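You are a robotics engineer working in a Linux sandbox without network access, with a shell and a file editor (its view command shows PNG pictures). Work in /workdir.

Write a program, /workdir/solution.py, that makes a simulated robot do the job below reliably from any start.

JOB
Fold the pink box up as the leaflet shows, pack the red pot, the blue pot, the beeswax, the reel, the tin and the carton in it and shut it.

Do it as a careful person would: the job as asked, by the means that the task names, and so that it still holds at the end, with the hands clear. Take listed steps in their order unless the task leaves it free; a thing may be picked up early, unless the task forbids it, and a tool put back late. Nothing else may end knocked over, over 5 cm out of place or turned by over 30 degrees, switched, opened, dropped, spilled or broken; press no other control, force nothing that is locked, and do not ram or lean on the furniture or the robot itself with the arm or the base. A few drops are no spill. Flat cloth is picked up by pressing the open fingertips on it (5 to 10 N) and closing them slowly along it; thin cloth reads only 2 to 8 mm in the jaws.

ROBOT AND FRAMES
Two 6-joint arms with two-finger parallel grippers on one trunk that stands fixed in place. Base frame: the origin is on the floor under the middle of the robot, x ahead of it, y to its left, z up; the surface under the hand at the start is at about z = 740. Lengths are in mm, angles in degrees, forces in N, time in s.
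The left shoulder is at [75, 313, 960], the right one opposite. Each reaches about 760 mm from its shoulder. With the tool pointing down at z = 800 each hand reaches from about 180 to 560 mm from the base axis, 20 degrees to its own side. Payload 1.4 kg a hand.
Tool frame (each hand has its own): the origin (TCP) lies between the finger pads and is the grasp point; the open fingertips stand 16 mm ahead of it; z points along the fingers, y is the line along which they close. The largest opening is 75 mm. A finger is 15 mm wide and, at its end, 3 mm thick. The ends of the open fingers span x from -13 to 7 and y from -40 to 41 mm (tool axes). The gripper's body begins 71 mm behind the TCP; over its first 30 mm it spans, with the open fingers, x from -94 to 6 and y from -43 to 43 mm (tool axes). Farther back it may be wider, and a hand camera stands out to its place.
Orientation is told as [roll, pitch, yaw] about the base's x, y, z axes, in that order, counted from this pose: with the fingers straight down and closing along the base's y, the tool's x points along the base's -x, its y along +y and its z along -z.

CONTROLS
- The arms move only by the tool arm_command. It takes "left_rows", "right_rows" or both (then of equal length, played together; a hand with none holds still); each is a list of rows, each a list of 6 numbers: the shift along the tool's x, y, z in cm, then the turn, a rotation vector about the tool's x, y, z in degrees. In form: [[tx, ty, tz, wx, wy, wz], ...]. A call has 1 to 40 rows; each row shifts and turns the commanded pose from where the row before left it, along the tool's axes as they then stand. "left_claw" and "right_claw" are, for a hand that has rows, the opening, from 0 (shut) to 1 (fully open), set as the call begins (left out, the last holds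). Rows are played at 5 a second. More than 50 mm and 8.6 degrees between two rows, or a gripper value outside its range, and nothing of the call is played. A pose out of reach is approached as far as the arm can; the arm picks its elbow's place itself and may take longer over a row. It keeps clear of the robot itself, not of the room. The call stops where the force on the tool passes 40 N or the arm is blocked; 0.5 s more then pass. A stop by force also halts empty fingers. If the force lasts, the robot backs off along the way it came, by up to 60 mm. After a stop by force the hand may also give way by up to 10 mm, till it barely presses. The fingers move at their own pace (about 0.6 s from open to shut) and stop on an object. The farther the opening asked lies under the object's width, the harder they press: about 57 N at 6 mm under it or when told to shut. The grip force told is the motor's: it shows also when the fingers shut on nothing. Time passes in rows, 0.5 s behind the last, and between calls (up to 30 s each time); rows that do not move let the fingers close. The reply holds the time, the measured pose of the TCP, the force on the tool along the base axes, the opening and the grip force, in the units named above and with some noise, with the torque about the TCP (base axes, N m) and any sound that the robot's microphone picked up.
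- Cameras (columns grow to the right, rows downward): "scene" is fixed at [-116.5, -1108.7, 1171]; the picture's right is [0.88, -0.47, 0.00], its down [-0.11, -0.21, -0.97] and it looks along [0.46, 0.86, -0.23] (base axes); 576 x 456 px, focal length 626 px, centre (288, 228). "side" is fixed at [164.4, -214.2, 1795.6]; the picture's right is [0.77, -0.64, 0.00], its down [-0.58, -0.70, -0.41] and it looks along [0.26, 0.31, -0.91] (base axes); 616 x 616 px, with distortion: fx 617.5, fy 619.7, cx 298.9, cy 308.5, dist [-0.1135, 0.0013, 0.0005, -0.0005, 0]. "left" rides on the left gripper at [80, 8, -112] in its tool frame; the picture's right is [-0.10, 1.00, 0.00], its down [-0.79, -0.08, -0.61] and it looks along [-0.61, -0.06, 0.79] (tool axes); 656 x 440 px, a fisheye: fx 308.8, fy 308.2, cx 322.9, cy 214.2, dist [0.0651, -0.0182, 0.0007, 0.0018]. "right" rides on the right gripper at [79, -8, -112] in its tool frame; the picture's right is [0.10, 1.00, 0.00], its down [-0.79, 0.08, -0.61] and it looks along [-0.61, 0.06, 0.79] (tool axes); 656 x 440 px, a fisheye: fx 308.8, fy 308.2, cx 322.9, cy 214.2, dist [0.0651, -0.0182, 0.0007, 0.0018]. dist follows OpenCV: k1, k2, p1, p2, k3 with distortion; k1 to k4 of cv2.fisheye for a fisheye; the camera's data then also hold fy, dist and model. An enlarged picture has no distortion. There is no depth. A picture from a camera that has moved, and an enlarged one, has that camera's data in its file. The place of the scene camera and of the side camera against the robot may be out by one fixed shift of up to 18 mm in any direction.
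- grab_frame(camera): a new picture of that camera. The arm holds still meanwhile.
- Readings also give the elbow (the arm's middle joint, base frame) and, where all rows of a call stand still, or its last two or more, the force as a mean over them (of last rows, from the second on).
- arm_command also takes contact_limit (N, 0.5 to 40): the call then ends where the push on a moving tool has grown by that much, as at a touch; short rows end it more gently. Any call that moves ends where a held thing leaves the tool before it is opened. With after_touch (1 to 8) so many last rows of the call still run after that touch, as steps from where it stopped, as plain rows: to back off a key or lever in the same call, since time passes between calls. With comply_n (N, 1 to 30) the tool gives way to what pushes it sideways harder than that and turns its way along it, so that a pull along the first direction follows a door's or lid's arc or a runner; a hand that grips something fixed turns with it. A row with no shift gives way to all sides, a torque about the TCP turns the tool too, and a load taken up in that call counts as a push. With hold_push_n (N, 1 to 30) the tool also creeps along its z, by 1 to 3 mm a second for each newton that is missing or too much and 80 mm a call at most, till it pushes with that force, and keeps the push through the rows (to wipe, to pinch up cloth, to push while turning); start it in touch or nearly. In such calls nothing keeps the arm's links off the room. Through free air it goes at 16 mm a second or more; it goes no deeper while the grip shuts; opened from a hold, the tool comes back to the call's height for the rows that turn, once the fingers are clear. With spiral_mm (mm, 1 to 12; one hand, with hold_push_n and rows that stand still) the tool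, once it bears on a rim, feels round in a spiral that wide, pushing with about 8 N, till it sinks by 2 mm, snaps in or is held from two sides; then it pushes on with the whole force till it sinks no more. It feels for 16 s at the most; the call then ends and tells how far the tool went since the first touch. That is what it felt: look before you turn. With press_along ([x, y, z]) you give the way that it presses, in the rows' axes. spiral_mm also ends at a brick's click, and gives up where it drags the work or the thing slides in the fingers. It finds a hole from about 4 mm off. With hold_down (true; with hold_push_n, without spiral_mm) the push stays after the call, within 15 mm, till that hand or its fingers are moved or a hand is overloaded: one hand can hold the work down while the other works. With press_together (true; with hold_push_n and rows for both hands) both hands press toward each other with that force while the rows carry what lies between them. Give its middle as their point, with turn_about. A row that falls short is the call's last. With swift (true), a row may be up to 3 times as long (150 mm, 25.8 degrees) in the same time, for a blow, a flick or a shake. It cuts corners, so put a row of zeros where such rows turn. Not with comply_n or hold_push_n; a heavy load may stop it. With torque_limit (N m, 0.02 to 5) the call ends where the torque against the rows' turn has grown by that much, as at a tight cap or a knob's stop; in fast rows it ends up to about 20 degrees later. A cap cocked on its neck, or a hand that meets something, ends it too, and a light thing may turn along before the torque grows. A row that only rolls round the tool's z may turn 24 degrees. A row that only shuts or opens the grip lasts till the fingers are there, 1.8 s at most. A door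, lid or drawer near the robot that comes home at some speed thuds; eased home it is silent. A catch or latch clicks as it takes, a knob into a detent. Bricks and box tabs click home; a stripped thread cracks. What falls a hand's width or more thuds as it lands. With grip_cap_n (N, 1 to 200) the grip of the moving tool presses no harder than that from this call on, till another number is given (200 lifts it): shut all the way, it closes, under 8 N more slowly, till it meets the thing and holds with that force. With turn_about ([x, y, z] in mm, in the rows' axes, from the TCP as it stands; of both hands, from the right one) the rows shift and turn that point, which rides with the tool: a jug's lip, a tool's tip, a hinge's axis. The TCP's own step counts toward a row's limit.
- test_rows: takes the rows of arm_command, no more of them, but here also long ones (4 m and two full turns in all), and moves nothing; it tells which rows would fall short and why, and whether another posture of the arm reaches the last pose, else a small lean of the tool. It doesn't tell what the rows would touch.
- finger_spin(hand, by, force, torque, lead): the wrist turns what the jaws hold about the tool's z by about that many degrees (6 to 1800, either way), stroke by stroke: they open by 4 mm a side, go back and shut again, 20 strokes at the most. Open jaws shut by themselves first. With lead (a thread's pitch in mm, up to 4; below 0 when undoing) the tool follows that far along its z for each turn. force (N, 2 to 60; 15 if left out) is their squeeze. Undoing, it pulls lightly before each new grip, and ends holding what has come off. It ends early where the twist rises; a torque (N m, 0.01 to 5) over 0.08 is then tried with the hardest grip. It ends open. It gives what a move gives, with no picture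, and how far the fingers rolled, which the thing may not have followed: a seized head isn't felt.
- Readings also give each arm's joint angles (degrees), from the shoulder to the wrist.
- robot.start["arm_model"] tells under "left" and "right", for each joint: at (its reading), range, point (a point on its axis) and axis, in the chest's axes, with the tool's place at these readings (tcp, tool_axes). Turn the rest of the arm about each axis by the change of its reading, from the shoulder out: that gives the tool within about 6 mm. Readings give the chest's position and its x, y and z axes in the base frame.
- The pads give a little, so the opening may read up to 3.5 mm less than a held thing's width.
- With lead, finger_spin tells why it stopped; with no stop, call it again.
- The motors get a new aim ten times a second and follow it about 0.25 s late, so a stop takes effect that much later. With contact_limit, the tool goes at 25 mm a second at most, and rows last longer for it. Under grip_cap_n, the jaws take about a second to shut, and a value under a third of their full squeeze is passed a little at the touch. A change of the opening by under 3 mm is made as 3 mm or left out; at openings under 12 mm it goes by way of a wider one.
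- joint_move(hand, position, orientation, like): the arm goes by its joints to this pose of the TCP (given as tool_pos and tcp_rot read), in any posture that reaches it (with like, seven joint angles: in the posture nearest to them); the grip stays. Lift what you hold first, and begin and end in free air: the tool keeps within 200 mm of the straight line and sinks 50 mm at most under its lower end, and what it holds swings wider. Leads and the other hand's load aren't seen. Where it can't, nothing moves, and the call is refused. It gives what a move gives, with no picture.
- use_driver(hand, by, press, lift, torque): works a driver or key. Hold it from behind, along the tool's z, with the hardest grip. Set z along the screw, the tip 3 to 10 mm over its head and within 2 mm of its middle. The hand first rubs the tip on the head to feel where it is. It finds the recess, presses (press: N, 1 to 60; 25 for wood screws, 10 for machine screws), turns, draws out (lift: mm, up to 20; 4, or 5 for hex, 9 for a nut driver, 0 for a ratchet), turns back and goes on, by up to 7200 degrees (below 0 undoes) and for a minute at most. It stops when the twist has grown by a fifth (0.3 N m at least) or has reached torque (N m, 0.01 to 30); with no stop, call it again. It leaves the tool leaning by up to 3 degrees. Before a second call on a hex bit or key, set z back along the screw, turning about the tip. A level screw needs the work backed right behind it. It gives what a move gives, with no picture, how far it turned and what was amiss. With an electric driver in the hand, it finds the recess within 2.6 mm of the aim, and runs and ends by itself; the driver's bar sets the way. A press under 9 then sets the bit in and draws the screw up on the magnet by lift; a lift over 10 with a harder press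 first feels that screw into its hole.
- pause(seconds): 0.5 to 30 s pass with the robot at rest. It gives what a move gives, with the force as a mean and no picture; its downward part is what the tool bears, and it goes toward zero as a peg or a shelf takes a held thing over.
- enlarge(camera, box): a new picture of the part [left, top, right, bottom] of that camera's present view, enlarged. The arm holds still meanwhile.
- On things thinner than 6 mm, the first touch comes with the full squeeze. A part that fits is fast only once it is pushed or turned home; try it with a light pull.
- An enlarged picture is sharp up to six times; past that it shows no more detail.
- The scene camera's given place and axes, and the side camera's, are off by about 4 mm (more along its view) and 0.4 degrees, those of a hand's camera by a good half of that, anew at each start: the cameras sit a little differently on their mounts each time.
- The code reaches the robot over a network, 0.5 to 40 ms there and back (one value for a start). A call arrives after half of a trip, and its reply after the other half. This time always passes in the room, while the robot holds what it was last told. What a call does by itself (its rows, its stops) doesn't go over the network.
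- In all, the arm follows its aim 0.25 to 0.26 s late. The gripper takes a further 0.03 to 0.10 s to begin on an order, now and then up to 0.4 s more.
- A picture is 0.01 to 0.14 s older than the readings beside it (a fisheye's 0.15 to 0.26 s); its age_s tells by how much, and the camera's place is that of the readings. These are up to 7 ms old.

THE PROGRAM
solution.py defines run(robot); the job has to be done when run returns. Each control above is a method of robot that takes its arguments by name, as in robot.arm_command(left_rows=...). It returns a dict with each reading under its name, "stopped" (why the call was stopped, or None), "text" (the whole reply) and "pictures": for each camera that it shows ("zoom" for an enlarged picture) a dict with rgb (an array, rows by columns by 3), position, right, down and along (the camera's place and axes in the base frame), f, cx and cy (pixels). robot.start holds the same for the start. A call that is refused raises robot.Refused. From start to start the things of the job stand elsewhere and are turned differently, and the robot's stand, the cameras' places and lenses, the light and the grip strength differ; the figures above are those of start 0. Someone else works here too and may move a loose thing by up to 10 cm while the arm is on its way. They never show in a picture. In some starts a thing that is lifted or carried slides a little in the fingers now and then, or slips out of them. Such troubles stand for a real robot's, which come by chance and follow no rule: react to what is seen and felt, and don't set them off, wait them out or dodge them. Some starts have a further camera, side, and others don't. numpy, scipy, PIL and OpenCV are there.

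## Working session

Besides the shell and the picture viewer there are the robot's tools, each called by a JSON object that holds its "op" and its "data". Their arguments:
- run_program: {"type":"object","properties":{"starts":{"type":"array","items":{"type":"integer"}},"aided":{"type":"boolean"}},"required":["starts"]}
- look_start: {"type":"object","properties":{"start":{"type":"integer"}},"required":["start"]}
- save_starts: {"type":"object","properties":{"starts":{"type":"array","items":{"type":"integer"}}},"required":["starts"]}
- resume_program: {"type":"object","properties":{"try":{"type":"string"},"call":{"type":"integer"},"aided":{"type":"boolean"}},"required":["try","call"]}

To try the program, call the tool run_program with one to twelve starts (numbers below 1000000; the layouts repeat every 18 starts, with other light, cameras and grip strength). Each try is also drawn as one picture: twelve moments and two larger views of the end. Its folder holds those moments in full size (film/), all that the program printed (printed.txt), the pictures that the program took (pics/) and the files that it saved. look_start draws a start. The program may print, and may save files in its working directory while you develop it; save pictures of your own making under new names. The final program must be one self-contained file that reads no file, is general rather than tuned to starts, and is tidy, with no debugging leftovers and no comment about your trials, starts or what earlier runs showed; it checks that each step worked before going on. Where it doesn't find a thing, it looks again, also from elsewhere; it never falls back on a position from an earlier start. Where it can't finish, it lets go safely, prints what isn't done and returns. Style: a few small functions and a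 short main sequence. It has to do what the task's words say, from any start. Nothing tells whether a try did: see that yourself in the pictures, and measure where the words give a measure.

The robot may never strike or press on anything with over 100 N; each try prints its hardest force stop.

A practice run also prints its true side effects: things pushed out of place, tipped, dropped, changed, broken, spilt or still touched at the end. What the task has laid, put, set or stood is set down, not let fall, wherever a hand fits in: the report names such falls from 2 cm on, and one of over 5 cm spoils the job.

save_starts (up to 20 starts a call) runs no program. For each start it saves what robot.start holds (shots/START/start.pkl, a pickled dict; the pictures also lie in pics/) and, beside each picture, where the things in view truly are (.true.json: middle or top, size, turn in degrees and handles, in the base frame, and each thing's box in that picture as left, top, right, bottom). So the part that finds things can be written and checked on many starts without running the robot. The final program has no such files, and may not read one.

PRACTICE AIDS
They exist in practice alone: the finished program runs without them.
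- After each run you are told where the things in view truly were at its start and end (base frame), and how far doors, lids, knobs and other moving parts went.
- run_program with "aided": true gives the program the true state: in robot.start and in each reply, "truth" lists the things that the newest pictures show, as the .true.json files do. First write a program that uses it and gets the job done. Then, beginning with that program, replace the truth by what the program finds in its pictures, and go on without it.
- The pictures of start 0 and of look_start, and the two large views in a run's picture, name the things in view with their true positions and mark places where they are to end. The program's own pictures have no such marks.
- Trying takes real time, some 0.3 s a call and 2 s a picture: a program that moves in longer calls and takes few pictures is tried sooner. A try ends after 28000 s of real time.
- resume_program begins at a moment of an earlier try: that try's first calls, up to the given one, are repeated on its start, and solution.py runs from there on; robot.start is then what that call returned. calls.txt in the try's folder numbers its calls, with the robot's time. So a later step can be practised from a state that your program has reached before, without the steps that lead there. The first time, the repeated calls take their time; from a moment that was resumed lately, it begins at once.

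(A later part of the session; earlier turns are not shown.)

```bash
            return
        plans = ((g, onto_table(bot, g, barred)) for g in stray)
        shift(bot, *next((p for p in plans if p[1]), (stray[0], None)))
    raise Failed('the table is not clear for folding')


def gather(bot):
    """Lay the things where the hand at the box's front gets at them once the lid stands."""
    u, v = in_box(bot, bot.spots)
    bot.room[(u * near(bot)[0] < 70) & (np.abs(u) < 125) & (np.abs(v + 15) < 165)] = 99
    for _ in range(20):
        far = [g for g in bot.goods if not into_box(bot, g)]
        if not far:
            return
        plans = ((g, onto_table(bot, g, np.zeros(len(u), bool))) for g in far)
        shift(bot, *next((p for p in plans if p[1]), (far[0], None)))
    raise Failed('the things are not within reach of the box')


def packed(bot, good):
    return np.linalg.norm(in_box(bot, good.spot)[:, 0] - good.place) < 7 and (good.round or abs(sin(good.yaw - bearing(bot.box[:, 0]))) < 0.25)


def pack(bot, good):
    for _ in range(8):
        plan = into_box(bot, good)
        if plan:
            shift(bot, good, plan, CARD)
        else:
            shift(bot, good, onto_table(bot, good, in_box(bot, bot.spots)[1] > 20, [bot.front]))
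        if packed(bot, good):
            sight_good(bot, good, Clasp(good, bot.front, bearing(-bot.box[:, 1]), LEANS[0]))
            if packed(bot, good):
                return
    raise Failed(f'the {good.name} is not in the box')
E
cat > dev/d2_look.py <<'E'


def true_spot(bot, good):
    for t in bot.last.get('truth', []):
        if t['name'] == good.name and hasattr(bot, 'delta'):
            return apply(bot.delta, t['centre']).round(1), t['yaw'], t.get('tilt')


def true_state(bot, h, names):
    b, a = truth(bot.last)
    arm, pic = bot.arms[h], bot.last['pictures'][h]
    want = [m for n in names for m in (('top', 'inner') if n == 'roll' else (n,))] + ['base']
    for n in want:
        if (n not in a if n != 'base' else not b) and 'truth' in bot.last:
            T = panel_poses(bot.angles)[n]
            q = project(pic, apply(inv(arm.now @ arm.mount) @ bot.box @ T, [*np.mean(PANELS[n][3], 0), 0]))
            q = np.clip(q, 30, [620, 400])
            r = bot.robot.enlarge(camera=h, box=[int(q[0] - 25), int(q[1] - 25), int(q[0] + 25), int(q[1] + 25)])
            b = b or truth(r)[0]
            a.update(truth(r)[1])
    if 'top' in a and 'inner' in a:
        a['roll'] = a['top'] + a['inner']
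    return b, a


def look(bot, h, v, names, side=None):
    """Look at the box from over the place v along it, and note its pose and the named angles."""
    lean, side = (18, own(bot, h)) if side is None else (8, side)
    reach(bot, h, finger(bot, np.array([0, v, 95]), np.cross(UP, side), turned(UP, side, lean), side), 75, hold=1)
    pic = bot.picture(h)
    b, a = true_state(bot, h, names)
    keep(bot, 'look', h, pic, names=names, true=a, true_box=b and bot.delta @ flat_pose(b[0], b[1], b[3]))
    bot.angles.update({k: x for k, x in a.items() if k in bot.angles})
    if b:
        bot.box = bot.delta @ flat_pose(b[0], b[1], b[3])
    print('   look', keep.n, f"t={bot.reply['time_s']:.0f}", b, ' '.join(f'{k}={x:.0f}' for k, x in bot.angles.items() if abs(x) > .5), [n for n in names if n not in a])
E
cat > dev/z_main.py <<'E'


def find_box(bot, sets, shots=()):
    """Calibrate both arms on the flat blank and note where it lies."""
    for stances in (SIGHTS, SURVEYS[:2] + SIGHTS, SIGHTS):
        shots = list(shots)
        for stance in stances:
            shift = 0 if bot.box is None else np.clip(0.6 * apply(bot.box, [0, 70, 0])[1] - 15, -130, 130)
            stand(bot, stance, shift, left_claw=0, right_claw=0)
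            shots += sight(bot)
        if min(sum(shot[0] is arm for shot in shots) for arm in bot.arms.values()) > 2:
            worst = calibrate(bot, sets + [shots])
            print('calibrated', len(shots), round(worst, 1), bot.box[:2, 3], round(bearing(bot.box[:, 0]), 1), truth(bot.last)[0])
            if worst < 5:
                return sets + [shots]
        shots = []
    raise Failed('the box is not to be seen')


def lay_out(bot):
    """Find everything, make room, and slide the blank to where both hands can work on it."""
    sets = find_box(bot, [], sight(bot, bot.robot.start['pictures']))
    if 'truth' in bot.robot.start: bot.delta = bot.box @ inv(true_box(bot.robot.start))
    survey(bot, bot.goods)
    way = np.sign(bot.box[0, 0])
    bot.back, bot.front = HANDS[::int(way)]
    bot.home = flat_pose(np.clip(outline(bot)[:, 0].min() + 118, 380, 410), -40 * way, 90 - 90 * way)
    for _ in range(4):
        clear_table(bot)
        far, askew = gap(bot.box, bot.home)
        if far < 18 and askew < 4.5:
            return
        drag(bot, bot.home)
        sets = find_box(bot, sets[:1])
    raise Failed('the box does not slide into reach')


STEPS = [('laid', lay_out), ('sides', fold_sides), ('fears', lambda bot: fold_ears(bot, bot.front, 'fear')), ('bears', lambda bot: fold_ears(bot, bot.back, 'bear')),
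         ('tray', fold_front), ('edges', fold_lid_edges), ('gathered', gather), ('open', raise_back),
         ('packed', lambda bot: [pack(bot, g) for g in bot.goods]), ('done', shut_lid)]


def run(robot):
    names = [n for n, _ in STEPS]
    if FROM:
        bot = resume(robot, *FROM)
    else:
        bot = Bot(Counted(robot))
        bot.goods, bot.spots, bot.angles = goods(), None, dict.fromkeys([*NAMES, 'roll'], 0.0)
    try:
        for name, step in STEPS[names.index(FROM[1]) + 1 if FROM else 0:names.index(UPTO) + 1]:
            step(bot)
            checkpoint(bot, name)
    except (Failed, robot.Refused) as e:
        print('FAILED', e)
E
python3 - <<'E'
s=open('/workdir/dev/d_dev.py').read()
a=s.index('class Counted')
s=s[:a]+'''class Counted:
    def __init__(self, robot, n=0, start=None):
        self.r, self.n, self.start, self.Refused = robot, n, start or robot.start, robot.Refused

    def __getattr__(self, k):
        def call(**kw):
            self.n += 1
            return getattr(self.r, k)(**kw)
        return call


def checkpoint(bot, name):
    state = {k: v for k, v in bot.__dict__.items() if k not in ('robot', 'arms', 'fit', 'goods', 'last')}
    pickle.dump((bot.robot.n, bot.robot.start, {h: a.__dict__ for h, a in bot.arms.items()}, state, [g.__dict__ for g in bot.goods]), open(f'ck_{name}.pkl', 'wb'))
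    print('CHECKPOINT', name, bot.robot.n, f"t={bot.reply['time_s']:.0f}")


def resume(robot, run, name):
    import glob
    n, start, arms, state, things = pickle.load(open(glob.glob(f'/workdir/runs/{run}*/ck_{name}.pkl')[0], 'rb'))
    bot = Bot(Counted(robot, n, start))
    bot.__dict__.update(state)
    bot.goods = goods()
    for g, t in zip(bot.goods, things):
        g.spot, g.yaw = t['spot'], t['yaw']
    for h in HANDS:
        bot.arms[h].__dict__.update(arms[h])
    return bot
'''
open('/workdir/dev/d_dev.py','w').write(s)
E
cat > mk.sh <<'E'
#!/bin/bash
# mk.sh [upto] [run checkpoint]
cd /workdir/dev; cat a_base.py b_arm.py c_box.py c2_find.py d_dev.py c3_cal.py c4_goods.py d2_look.py f_sk.py g_lid.py h_pack.py z_main.py > ../solution.py
if [ -n "$2" ]; then F="('$2', '$3')"; else F=None; fi
printf "\n\nUPTO, FROM = '${1:-done}', $F\n" >> ../solution.py
[ -n "$4" ] && cat "$4" >> ../solution.py
python3 -m py_compile ../solution.py
E
./mk.sh
cat > dev/dry.py <<'E'
"""Kinematics-only run."""
exec(open('/workdir/dev/off.py').read())
def report(*a): pass
def checkpoint(*a): pass
def keep(*a,**k): pass
def look(bot,h,v,names,side=None):
    lean, side = (18, own(bot, h)) if side is None else (8, side)
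    reach(bot, h, finger(bot, np.array([0, v, 95]), np.cross(UP, side), turned(UP, side, lean), side), 75, hold=1)
class Dry(Bot):
    def __init__(s,n=7,box=None,**angles):
        class R:
            start=globals()['start'](n)
            def pause(**k): return s.reply
        Bot.__init__(s,R)
        t=things(n); s.box=flat_pose(*(box or (*t['pink box']['centre'][:2],t['pink box']['yaw'])))
        s.angles=dict(dict.fromkeys([*NAMES,'roll'],0.0),**angles); s.goods=goods()
        for g in s.goods: g.spot,g.yaw=np.array(t[g.name]['centre'][:2]),t[g.name]['yaw']
        way=np.sign(s.box[0,0]); s.back,s.front=HANDS[::int(way)]
        s.reset()
    def take(s,r): pass
    def reset(s): s.worst=dict(margin=99,plate=999,hands=999,off=0,rows=0,table=999)
    def play(s,paths,hold=0,**o):
        paths=s.split(paths)
        for h,p in paths.items():
            a=s.arms[h]
            if h+'_claw' in o: a.opening=max(o[h+'_claw']*75, 45 if o.get('grip_cap_n',200)<15 else 0)
            rows=a.rows(p)[0]
            big=max(max(np.linalg.norm(r[:3])/5,np.linalg.norm(r[3:])/8.6) for r in rows)
            if big>1: print('ROW TOO LONG',big)
        for i in range(len(p)):
            for h,p in paths.items():
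                a=s.arms[h]; a.aim,a.push=p[i]; a.q=a.aim.copy()
                q=a.q+a.offset; qc=q+a.give(q)@a.push
                w=s.worst
                w['margin']=min(w['margin'],np.minimum(qc-a.lo,a.hi-qc).min())
                w['plate']=min(w['plate'],plate_gap(body(a,q,a.opening)),plate_gap(body(a,qc,a.opening)))
                w['off']=max(w['off'],gap(a.chain(qc)[0],a.chain(q)[0])[0])
                S=body(a,q,a.opening); w['table']=min(w['table'],(S[:,2]-S[:,3]).min()-TABLE)
            L,R=[body(a,a.q,a.opening) for a in s.arms.values()]
            w['hands']=min(w['hands'],(np.linalg.norm(L[:,None,:3]-R[None,:,:3],axis=2)-L[:,None,3]-R[None,:,3]).min())
            w['rows']+=1
        return True
    def anchor(s,h): pass
    def test(s,tag,f,*a,**k):
        s.reset()
        try: f(s,*a,**k)
        except Failed as e: print('  FAILED',e)
        print(tag,' '.join(f'{k}={v:.0f}' for k,v in s.worst.items()),end=' | ')
E
cat > /tmp/t4.py <<'E'
exec(open('/workdir/dev/dry.py').read())
import time
def sight_good(bot,good,clasp):
    park(bot,other(clasp.h))
    T=[T for T in (clasp.at(good.spot,90,35),clasp.at(good.spot,55,35)) if reaches(bot,clasp.h,T,3.5)]
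    reach(bot,clasp.h,T[0],75); return True
def carry(bot,good,clasp,goal,toward,floor):
    at, to = lambda *z: clasp.at(good.spot, *z), lambda z: clasp.at(goal, z, 0, toward)
    move(bot,clasp.h,[at(10,45),at(0,0),at(CARRY,0),to(CARRY),to(0),to(80)],clasp.width)
    if not floor: print(f'{good.name[:4]}:{clasp.h[0]}{clasp.lean}{rnd(goal)}',end=' ')
    good.spot=goal; good.yaw+=toward-clasp.toward; return True
SV=pickle.load(open('/tmp/startviews.pkl','rb'))
for n in map(int,sys.argv[1:]):
    t0=time.time(); b=Dry(n); T=things(n); print(n,end=': ')
    s=np.arange(-460,461,12.); b.spots=np.dstack(np.meshgrid(450+s,s,indexing='ij')).reshape(-1,2)
    foot=T['teal peg bar']['centre'][0]+250 if 'teal peg bar' in T else 686
    b.room=np.minimum(np.minimum(foot-b.spots[:,0],b.spots[:,0]-410),np.minimum(b.spots[:,1]+420,420-b.spots[:,1]))
    way=np.sign(b.box[0,0]); b.home=flat_pose(np.clip(outline(b)[:, 0].min() + 118, 380, 410), -40 * way, 90 - 90 * way)
    print(f'foot {foot:.0f} home {b.home[0,3]:.0f}',end=' ')
    b.test('cal',lambda b:[stand(b,s,np.clip(0.6 * apply(b.box, [0, 70, 0])[1] - 15, -130, 130)) for s in SIGHTS]+[stand(b,s) for s in SURVEYS])
    b.test('clear',clear_table); b.test('drag',drag,b.home)
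    b.angles.update({k:90 for k in ('side+','side-','fear+','fear-','bear+','bear-','front','wing+','wing-')},roll=180,flap=50)
    b.test('gather',gather); b.angles.update(back=47,lid=8)
    b.test('pack',lambda b:[pack(b,g) for g in b.goods]); print(f'{time.time()-t0:.0f}s')
E
(python3 /tmp/t4.py 0 1 2 3 4 5 6 7 8 > /tmp/o1 2>&1 &  python3 /tmp/t4.py 9 10 11 12 13 14 15 16 17 > /tmp/o2 2>&1; wait); cat /tmp/o1 /tmp/o2 | sed -e 's/off=[0-9]* rows=[0-9]* //g' -e 's/margin=/m/g;s/plate=/p/g;s/hands=/h/g;s/table=/t/g'
```

```text
0: foot 686 home 380 cal m5 p52 h52 t51 | tin:r25(518,-220) clear m22 p99 h99 t3 | drag m26 p91 h39 t3 | red :l25(386,-172) blue:l25(314,-184) ROW TOO LONG 1.004993951666513
reel:l32(494,-148) ROW TOO LONG 1.045886792518242
cart:r32(458,-268) gather m7 p53 h71 t3 | pack m26 p2 h298 t3 | 8s
1: foot 686 home 380 cal m5 p52 h52 t51 | tin:r25(518,-220) clear m24 p99 h99 t3 | drag m25 p84 h38 t3 | ROW TOO LONG 1.062830401837353
red :l32(386,-172) blue:r39(314,-184)   FAILED the left hand does not reach [502. -75. 839.] (4, [ 42.  75.  17.  65. 103.  29.])
gather m17 p26 h75 t3 | ROW TOO LONG 1.0342072411049004
  FAILED there is no way to move the reel
pack m24 p2 h284 t3 | 10s
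2: foot 686 home 410 cal m5 p52 h52 t51 | clear m99 p999 h999 t999 | drag m30 p112 h38 t3 | red :l46(410,-172) blue:r32(482,-184)   FAILED there is no way to move the reel
gather m24 p63 h74 t3 |   FAILED there is no way to move the reel
pack m35 p70 h301 t3 | 9s
3: foot 686 home 380 cal m4 p52 h52 t51 | clear m99 p999 h999 t999 | drag m31 p70 h48 t3 | red :l25(386,-172) blue:l39(314,-184)   FAILED the left hand does not reach [502. -75. 839.] (3, [ 42.  73.  22.  63. 103.  29.])
gather m24 p45 h82 t3 | ROW TOO LONG 1.0338964443932692
reel:r46(386,-172)   FAILED there is no way to move the tin
pack m22 p2 h284 t3 | 9s
4: foot 686 home 380 cal m5 p52 h52 t51 | clear m99 p999 h999 t999 | drag m32 p86 h39 t3 | red :l25(386,-172) reel:l25(314,-184) cart:r39(458,-184) gather m24 p53 h79 t3 | pack m26 p2 h298 t3 | 8s
5: foot 636 home 380 cal m5 p52 h52 t51 | bees:r25(518,-220) cart:r25(518,-304) clear m24 p99 h99 t3 | drag m25 p96 h39 t3 | red :l25(386,-172) blue:l32(314,-184)   FAILED the left hand does not reach [502. -75. 839.] (4, [ 42.  75.  17.  65. 103.  29.])
gather m24 p48 h78 t3 | reel:r46(386,-172) ROW TOO LONG 1.038308627224061
pack m22 p2 h272 t3 | 10s
6: foot 686 home 380 cal m4 p52 h52 t51 | clear m99 p999 h999 t999 | drag m34 p80 h43 t3 | blue:r46(386,-172) ROW TOO LONG 1.0328925111342229
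reel:l25(314,-184) gather m22 p45 h85 t3 | pack m24 p2 h141 t3 | 7s
7: foot 686 home 380 cal m5 p52 h52 t51 | clear m99 p999 h999 t999 | drag m34 p94 h39 t3 | red :l25(386,-172) blue:l32(314,-184)   FAILED the left hand does not reach [502. -75. 839.] (4, [ 42.  79.  10.  69. 103.  29.])
gather m24 p48 h70 t3 |   FAILED there is no way to move the reel
pack m24 p2 h284 t3 | 9s
8: foot 636 home 380 cal m5 p52 h53 t51 | blue:r25(518,-268) bees:r25(566,-184) reel:r25(458,-376) clear m24 p97 h99 t3 | drag m25 p48 h82 t1 | red :l25(386,-172) tin:l25(314,-184) gather m24 p53 h112 t3 | ROW TOO LONG 1.03452471930238
pack m24 p2 h141 t3 | 9s
9: foot 586 home 380 cal m5 p52 h52 t51 | red :l25(518,284) clear m24 p99 h99 t3 | drag m26 p78 h43 t3 | red :l25(386,-172) blue:l25(314,-184) ROW TOO LONG 1.036286181911273
reel:r25(458,-184) gather m24 p53 h94 t3 | pack m26 p2 h301 t3 | 7s
10: foot 686 home 380 cal m5 p52 h52 t51 | red :l25(566,20) clear m24 p99 h99 t3 | drag m25 p51 h51 t3 | ROW TOO LONG 1.034650988119345
red :l25(386,-172) ROW TOO LONG 1.0627528679887104
blue:r32(314,-184) ROW TOO LONG 1.0078337765356369
reel:l39(458,-184) tin:r32(470,-256) gather m22 p31 h91 t3 | pack m26 p2 h298 t3 | 13s
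11: foot 686 home 380 cal m5 p52 h52 t51 | red :l25(566,-4) blue:r25(518,-220) bees:r25(518,-304) tin:r25(590,-196) cart:r25(458,-376) clear m12 p2 h99 t3 | drag m26 p75 h40 t3 | red :r25(386,-172) gather m24 p64 h67 t3 | pack m40 p47 h301 t3 | 8s
12: foot 686 home 380 cal m5 p52 h52 t51 | red :l25(590,44) blue:r25(518,-220) bees:r25(566,-160) reel:r25(458,-376) tin:r25(566,-76) clear m18 p94 h99 t3 | drag m26 p63 h45 t3 | red :l25(386,-172) gather m24 p99 h99 t3 | pack m21 p47 h157 t3 | 8s
13: foot 686 home 380 cal m5 p52 h52 t51 | clear m99 p999 h999 t999 | drag m34 p91 h39 t3 | red :l32(386,-172) blue:r46(314,-184)   FAILED the left hand does not reach [502. -75. 839.] (3, [ 42.  81.   6.  71. 103.  29.])
gather m12 p22 h71 t3 | reel:r46(386,-172) tin:r52(386,-172) cart:r46(386,-172) cart:r25(386,-172) cart:r25(386,-172) cart:r25(386,-172) cart:r25(386,-172) cart:r25(386,-172) cart:r25(386,-172) cart:r25(386,-172)   FAILED the carton is not in the box
pack m17 p2 h277 t-2 | 16s
14: foot 686 home 380 cal m5 p52 h52 t51 | red :r25(566,-172) blue:r25(566,-88) bees:r25(578,-244) reel:r25(518,-340) cart:r25(590,-316) clear m24 p99 h99 t3 | drag m26 p23 h39 t3 | tin:l25(386,-172) gather m24 p99 h71 t3 | pack m24 p47 h157 t3 | 8s
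15: foot 686 home 380 cal m5 p52 h52 t51 | clear m99 p999 h999 t999 | drag m37 p77 h48 t2 | red :r32(386,-172) ROW TOO LONG 1.0324935219475952
blue:l25(314,-184) bees:r32(458,-184)   FAILED the left hand does not reach [508. -92. 838.] (3, [ 33.  76.  21.  62.  48. -60.])
gather m24 p53 h80 t3 |   FAILED there is no way to move the reel
pack m24 p2 h284 t3 | 10s
16: foot 686 home 410 cal m5 p52 h53 t51 | red :l25(542,224) clear m24 p99 h99 t3 | drag m25 p61 h90 t1 | blue:r32(410,176) ROW TOO LONG 1.0237150077844022
bees:r39(530,152) tin:l32(458,236) gather m12 p98 h111 t3 | ROW TOO LONG 1.0310347572460772
pack m30 p69 h301 t3 | 11s
17: foot 686 home 380 cal m5 p52 h53 t51 | red :r25(566,-172) blue:r25(566,-88) bees:r25(626,-220) reel:r25(566,-4) clear m24 p95 h99 t3 | drag m24 p56 h46 t3 | reel:r25(386,-172) gather m24 p64 h90 t3 | ROW TOO LONG 1.0306444545161564
pack m13 p47 h301 t3 | 6s
```

```bash
cd /workdir; ls; cat mk.sh; wc -l dev/*.py; cat dev/a_base.py dev/b_arm.py
```

```text
__pycache__
dev
km.py
mk.sh
mont.py
pics
runs
shots
solution.py
start0
summ.py
#!/bin/bash
# mk.sh [upto] [run checkpoint]
cd /workdir/dev; cat a_base.py b_arm.py c_box.py c2_find.py d_dev.py c3_cal.py c4_goods.py d2_look.py f_sk.py g_lid.py h_pack.py z_main.py > ../solution.py
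if [ -n "$2" ]; then F="('$2', '$3')"; else F=None; fi
printf "\n\nUPTO, FROM = '${1:-done}', $F\n" >> ../solution.py
[ -n "$4" ] && cat "$4" >> ../solution.py
python3 -m py_compile ../solution.py
   113 dev/a_base.py
   204 dev/b_arm.py
    79 dev/base.py
    31 dev/bot0.py
    31 dev/c2_find.py
    54 dev/c3_cal.py
    96 dev/c4_goods.py
   156 dev/c_box.py
    37 dev/cal1.py
    34 dev/cam.py
    36 dev/d2_look.py
    98 dev/d_dev.py
    48 dev/dry.py
    23 dev/e1.py
    24 dev/e2.py
    39 dev/e3.py
    60 dev/e4.py
    31 dev/e5.py
    81 dev/e6.py
     3 dev/e7.py
    33 dev/e8.py
   326 dev/f_sk.py
   298 dev/f_sk_old.py
   330 dev/f_sk_v2.py
    70 dev/fit0.py
   119 dev/g_lid.py
   214 dev/h_pack.py
    35 dev/off.py
    55 dev/z_main.py
  2758 total
import numpy as np
import cv2
from scipy.optimize import least_squares
from scipy.spatial.transform import Rotation as Rot

HANDS = ('left', 'right')
DOWN = np.diag([-1.0, 1.0, -1.0])
TABLE = 740.0
TIP = 16.0
U, V, UP = np.eye(3)


class Failed(Exception):
    pass


def rotv(v):
    return cv2.Rodrigues(np.radians(np.asarray(v, float)))[0]


def vec(R):
    return np.degrees(Rot.from_matrix(R).as_rotvec())


def unit(v):
    return np.asarray(v, float) / np.linalg.norm(v)


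def pose(p, R=np.eye(3)):
    T = np.eye(4)
    T[:3, :3], T[:3, 3] = R, p
    return T


def inv(T):
    return pose(-T[:3, :3].T @ T[:3, 3], T[:3, :3].T)


def apply(T, X):
    return np.asarray(X, float) @ T[:3, :3].T + T[:3, 3]


def about(point, v):
    R = rotv(v)
    return pose(point - R @ point, R)


def flat_pose(x, y, yaw):
    return pose([x, y, TABLE], rotv([0, 0, yaw]))


def rpy(r, p, y):
    return Rot.from_euler('xyz', [r, p, y], degrees=True).as_matrix() @ DOWN


def blend(A, B, t):
    return pose(A[:3, 3] + t * (B[:3, 3] - A[:3, 3]), A[:3, :3] @ rotv(t * vec(A[:3, :3].T @ B[:3, :3])))


def gap(A, B):
    return np.linalg.norm(A[:3, 3] - B[:3, 3]), np.linalg.norm(vec(A[:3, :3].T @ B[:3, :3]))


def read_pose(r, h):
    return pose(r[h + '_tool_pos'], rpy(*r[h + '_tcp_rot']))


def cam_pose(pic):
    return pose(pic['position'], Rot.from_matrix(np.array([pic['right'], pic['down'], pic['along']]).T).as_matrix())


def project(pic, c):
    """Pixels of points given in the camera's frame."""
    x, y, z = c[..., 0], c[..., 1], c[..., 2]
    k = pic.get('dist')
    if pic.get('model') == 'fisheye':
        r = np.hypot(x, y) + 1e-9
        t = np.arctan2(r, z)
        s = t * (1 + t**2 * (k[0] + t**2 * (k[1] + t**2 * (k[2] + t**2 * k[3])))) / r
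    else:
        s = 1 / np.maximum(z, 1.0)
        if k is not None:
            r2 = np.minimum((x * x + y * y) * s * s, 1.5)
            s = s * (1 + r2 * (k[0] + r2 * k[1]))
    return np.stack([pic['f'] * x * s + pic['cx'], pic.get('fy', pic['f']) * y * s + pic['cy']], -1)


def tool_at(tip, line, up, camera):
    """The tool's pose from the place between its fingertips, its closing line, the way up its fingers and its camera's side."""
    z = -unit(up)
    y = unit(line - z * np.dot(line, z))
    y = y * np.sign(np.cross(y, z) @ camera)
    return pose(np.asarray(tip) - TIP * z, np.array([np.cross(y, z), y, z]).T)


def sin(a):
    return np.sin(np.radians(a))


def cos(a):
    return np.cos(np.radians(a))


def turned(a, b, angle):
    return a * cos(angle) + b * sin(angle)


def heading(angle):
    return turned(U, V, angle)


def bearing(d):
    return np.degrees(np.arctan2(d[1], d[0]))


REAL = [0, 1, 3, 4, 5, 6]
LAG = np.array([0.15, 0.85, 0.55, 0.4, 0.42, 0.4])
STIFF = np.array([70, 70, 70, 11, 11, 10.0])
NO_PUSH = np.zeros(6)


class Arm:
    """One arm: its chain of joints, its calibration and the command it follows."""

    def __init__(self, start, name):
        m, chest = start['arm_model'][name], np.array(start['chest position'])
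        self.name = name
        self.q0 = np.array(m['at'])[REAL]
        self.lo, self.hi = np.array(m['range'])[REAL].T
        self.points = np.array(m['point'])[REAL] + chest
        self.axes = np.array([unit(a) for a in np.array(m['axis'])[REAL]])
        self.T0 = pose(np.array(m['tcp']) + chest, Rot.from_matrix(np.array(m['tool_axes']).T).as_matrix())
        self.offset, self.seat = np.zeros(6), np.eye(4)
        self.side = 1 if name == 'left' else -1
        self.mount = self.told_mount = inv(read_pose(start, name)) @ cam_pose(start['pictures'][name])
        self.read(start)
        self.resync()
        self.adrift = True

    def chain(self, q):
        T, pts, axs = np.eye(4), np.empty((6, 3)), np.empty((6, 3))
        for i, d in enumerate(q - self.q0):
            pts[i], axs[i] = apply(T, self.points[i]), T[:3, :3] @ self.axes[i]
            T = T @ about(self.points[i], self.axes[i] * d)
        return T @ self.T0, pts, axs

    def solve(self, T, q, margin=0.0):
        q = np.array(q, float)
        for _ in range(30):
            F, pts, axs = self.chain(q)
            e = np.r_[T[:3, 3] - F[:3, 3], 200 * cv2.Rodrigues(T[:3, :3] @ F[:3, :3].T)[0].ravel()]
            if np.linalg.norm(e) < 0.05:
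                break
            J = np.vstack([np.cross(axs, F[:3, 3] - pts).T, 200 * axs.T])
            d = np.degrees(J.T @ np.linalg.solve(J @ J.T + 20 * np.eye(6), e))
            q = np.clip(q + d / max(1, np.abs(d).max() / 25), self.lo + margin, self.hi - margin)
        return q, np.linalg.norm(e)

    def sag(self, q):
        T, pts, axs = self.chain(q)
        lever = np.cross(apply(T, [-35, 0, -100]) - pts, [0, 0, -1])
        return (lever * axs).sum(1) * np.array([0, 0, 0, 0.006, 0.007, 0])

    def true(self, q):
        return self.seat @ self.chain(q + self.offset + self.sag(q))[0]

    def joints(self, T, seed, margin=3.0):
        q, err = self.solve(inv(self.seat) @ T, seed + self.offset, margin)
        return q - self.offset - self.sag(q), err

    def posture(self, T, margin=3.0):
        """Joint angles for a pose, however far off it is, or None."""
        out = T[:2, 3] - self.points[0][:2]
        for roll in (0, 75, -75):
            q, err = self.joints(T, np.array([np.degrees(np.arctan2(out[1], out[0])), 45, 85, 50, 90, roll]), margin)
            if err < 1:
                return q

    def read(self, r):
        self.q = self.solve(read_pose(r, self.name), np.array(r[self.name + '_joint angles'])[REAL], -5)[0]
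        self.force = np.array(r.get(self.name + '_mean force', r[self.name + '_wrist_force']))
        self.opening = r[self.name + '_opening']

    def resync(self):
        self.aim, self.lead, self.push = self.q.copy(), np.zeros(6), NO_PUSH

    def give(self, q):
        """Degrees that the joints give per newton at the fingertips."""
        T, pts, axs = self.chain(q)
        return np.degrees(np.hstack([np.cross(axs, apply(T, [0, 0, TIP]) - pts), axs]) / 1000 / STIFF[:, None])

    def command(self, aim, lead, push):
        return self.chain(aim + lead + self.give(aim) @ push)[0]

    def bearable(self, q, push):
        """The push, lessened so that the command stays near enough to the tool not to count as blocked."""
        far = gap(self.command(q, 0, push), self.chain(q)[0])[0] if push.any() else 0
        return push * min(1, 86 / (far + 1e-6))

    @property
    def load(self):
        """The force that the fingertips exert, from how far the joints are held back."""
        G, w = self.give(self.q), 1 / (LAG + 0.2)
        return np.linalg.lstsq(G[:, :3] * w[:, None], (self.aim + G @ self.push - self.q) * w, rcond=None)[0]

    @property
    def now(self):
        return self.true(self.q)

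    @property
    def goal(self):
        return self.true(self.aim)

    def rows(self, path):
        """Rows that lead through the joint path, ahead of it by the joints' friction."""
        rows, states, aim, lead = [], [], self.aim, self.lead
        last = self.command(aim, lead, self.push)
        for q, push in path:
            lead = np.clip(lead + 3 * (q - aim), -LAG, LAG)
            aim, T = q, self.command(q, lead, push)
            D, last = inv(last) @ T, T
            rows.append([float(x) for x in np.r_[D[:3, 3] / 10, vec(D[:3, :3])]])
            states.append((aim, lead, push))
        return rows, states


class Bot:
    def __init__(self, robot):
        self.robot, self.reply, self.held, self.box = robot, robot.start, None, None
        self.arms = {h: Arm(robot.start, h) for h in HANDS}

    def take(self, reply):
        self.reply = reply
        for a in self.arms.values():
            a.read(reply)

    def plan(self, ways, step, turn):
        paths = {h: [(self.arms[h].aim, self.arms[h].push)] for h in ways}
        for i in range(max(map(len, ways.values()))):
            legs, n = {}, 1
            for h, way in ways.items():
                w, (q, push) = way[min(i, len(way) - 1)], paths[h][-1]
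                B, end = w if isinstance(w, tuple) else (w, NO_PUSH)
                legs[h] = self.arms[h].true(q), B, push, np.r_[end, NO_PUSH][:6]
                d, a = gap(*legs[h][:2])
                n = max(n, int(np.ceil(max(d / step, a / turn, np.linalg.norm(end[:3] - push[:3]) / 1.5) - 0.05)))
            for h, (A, B, push, end) in legs.items():
                for t in np.arange(1, n + 1) / n:
                    q, err = self.arms[h].joints(blend(A, B, t), paths[h][-1][0])
                    paths[h].append((q, self.arms[h].bearable(q, push + t * (end - push))))
                if err > 3:
                    raise Failed(f'the {h} hand does not reach {B[:3, 3].round()} ({err:.0f}, {q.round()})')
        return {h: p[1:] for h, p in paths.items()}

    def split(self, paths):
        """The joint paths, with more steps where one would be too long for a row."""
        starts = {h: [(self.arms[h].aim, self.arms[h].push)] + p for h, p in paths.items()}
        poses = [[self.arms[h].command(q, 0, push) for q, push in p] for h, p in starts.items()]
        parts = np.ceil(np.max([[max(d / 36, a / 6.2, 0.1) for d, a in map(gap, p, p[1:])] for p in poses], 0)).astype(int)
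        return {h: [(a[0] + (b[0] - a[0]) * t, a[1] + (b[1] - a[1]) * t) for a, b, n in zip(p, p[1:], parts) for t in np.arange(1, n + 1) / n]
                for h, p in starts.items()}

    def play(self, paths, hold=0, **options):
        paths = self.split(paths)
        made = {h: self.arms[h].rows(p + p[-1:] * hold) for h, p in paths.items()}
        total = len(next(iter(made.values()))[0])
        for i in range(0, total, 40):
            r = self.robot.arm_command(**{h + '_rows': m[0][i:i + 40] for h, m in made.items()}, **options)
            self.take(r)
            short = [k for k in r if 'out of reach' in k]
            for h, m in made.items():
                arm = self.arms[h]
                arm.aim, arm.lead, arm.push = m[1][min(i + 40, total) - 1]
            for h, arm in self.arms.items():
                if r['stopped'] or any(k.startswith(h) for k in short):
                    arm.resync()
                    arm.adrift = True
            if r['stopped'] or short:
                print('   stop:', r['stopped'], [(k, r[k]) for k in short])
                return False
        return True

    def go(self, step=36, turn=6, **kw):
        ways = {h: kw.pop(h) for h in HANDS if h in kw}
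        ways = {h: w if isinstance(w, list) else [w] for h, w in ways.items()}
        return self.play(self.plan(ways, step, turn), **kw)

    def swing(self, **kw):
        """Through free air, by the joints."""
        ends = {}
        for h in HANDS:
            if h in kw:
                T = kw.pop(h)
                ends[h] = self.arms[h].posture(T)
                if ends[h] is None:
                    raise Failed(f'the {h} hand does not reach {T[:3, 3].round()}')
        n = 1
        while True:
            paths = {h: list(np.linspace(self.arms[h].aim, q, n + 1)) for h, q in ends.items()}
            poses = [[self.arms[h].chain(q)[0] for q in p] for h, p in paths.items()]
            worst = max(max(d / 36, a / 6) for p in poses for d, a in map(gap, p, p[1:]))
            if worst <= 1:
                return self.play({h: [(q, NO_PUSH) for q in p[1:]] for h, p in paths.items()}, **kw)
            n = max(n + 1, int(n * worst))

    def anchor(self, h):
        """In free air, make the robot's own command the one that is known here."""
        arm = self.arms[h]
        if arm.adrift:
            T = arm.chain(arm.aim)[0]
            turn = Rot.from_matrix(T[:3, :3] @ DOWN).as_euler('xyz', degrees=True)
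            self.take(self.robot.joint_move(hand=h, position=T[:3, 3].tolist(), orientation=turn.tolist()))
            arm.lead, arm.push, arm.adrift = np.zeros(6), NO_PUSH, False

    def picture(self, h):
        self.last = self.robot.grab_frame(camera=h)
        return self.last['pictures'][h]
```

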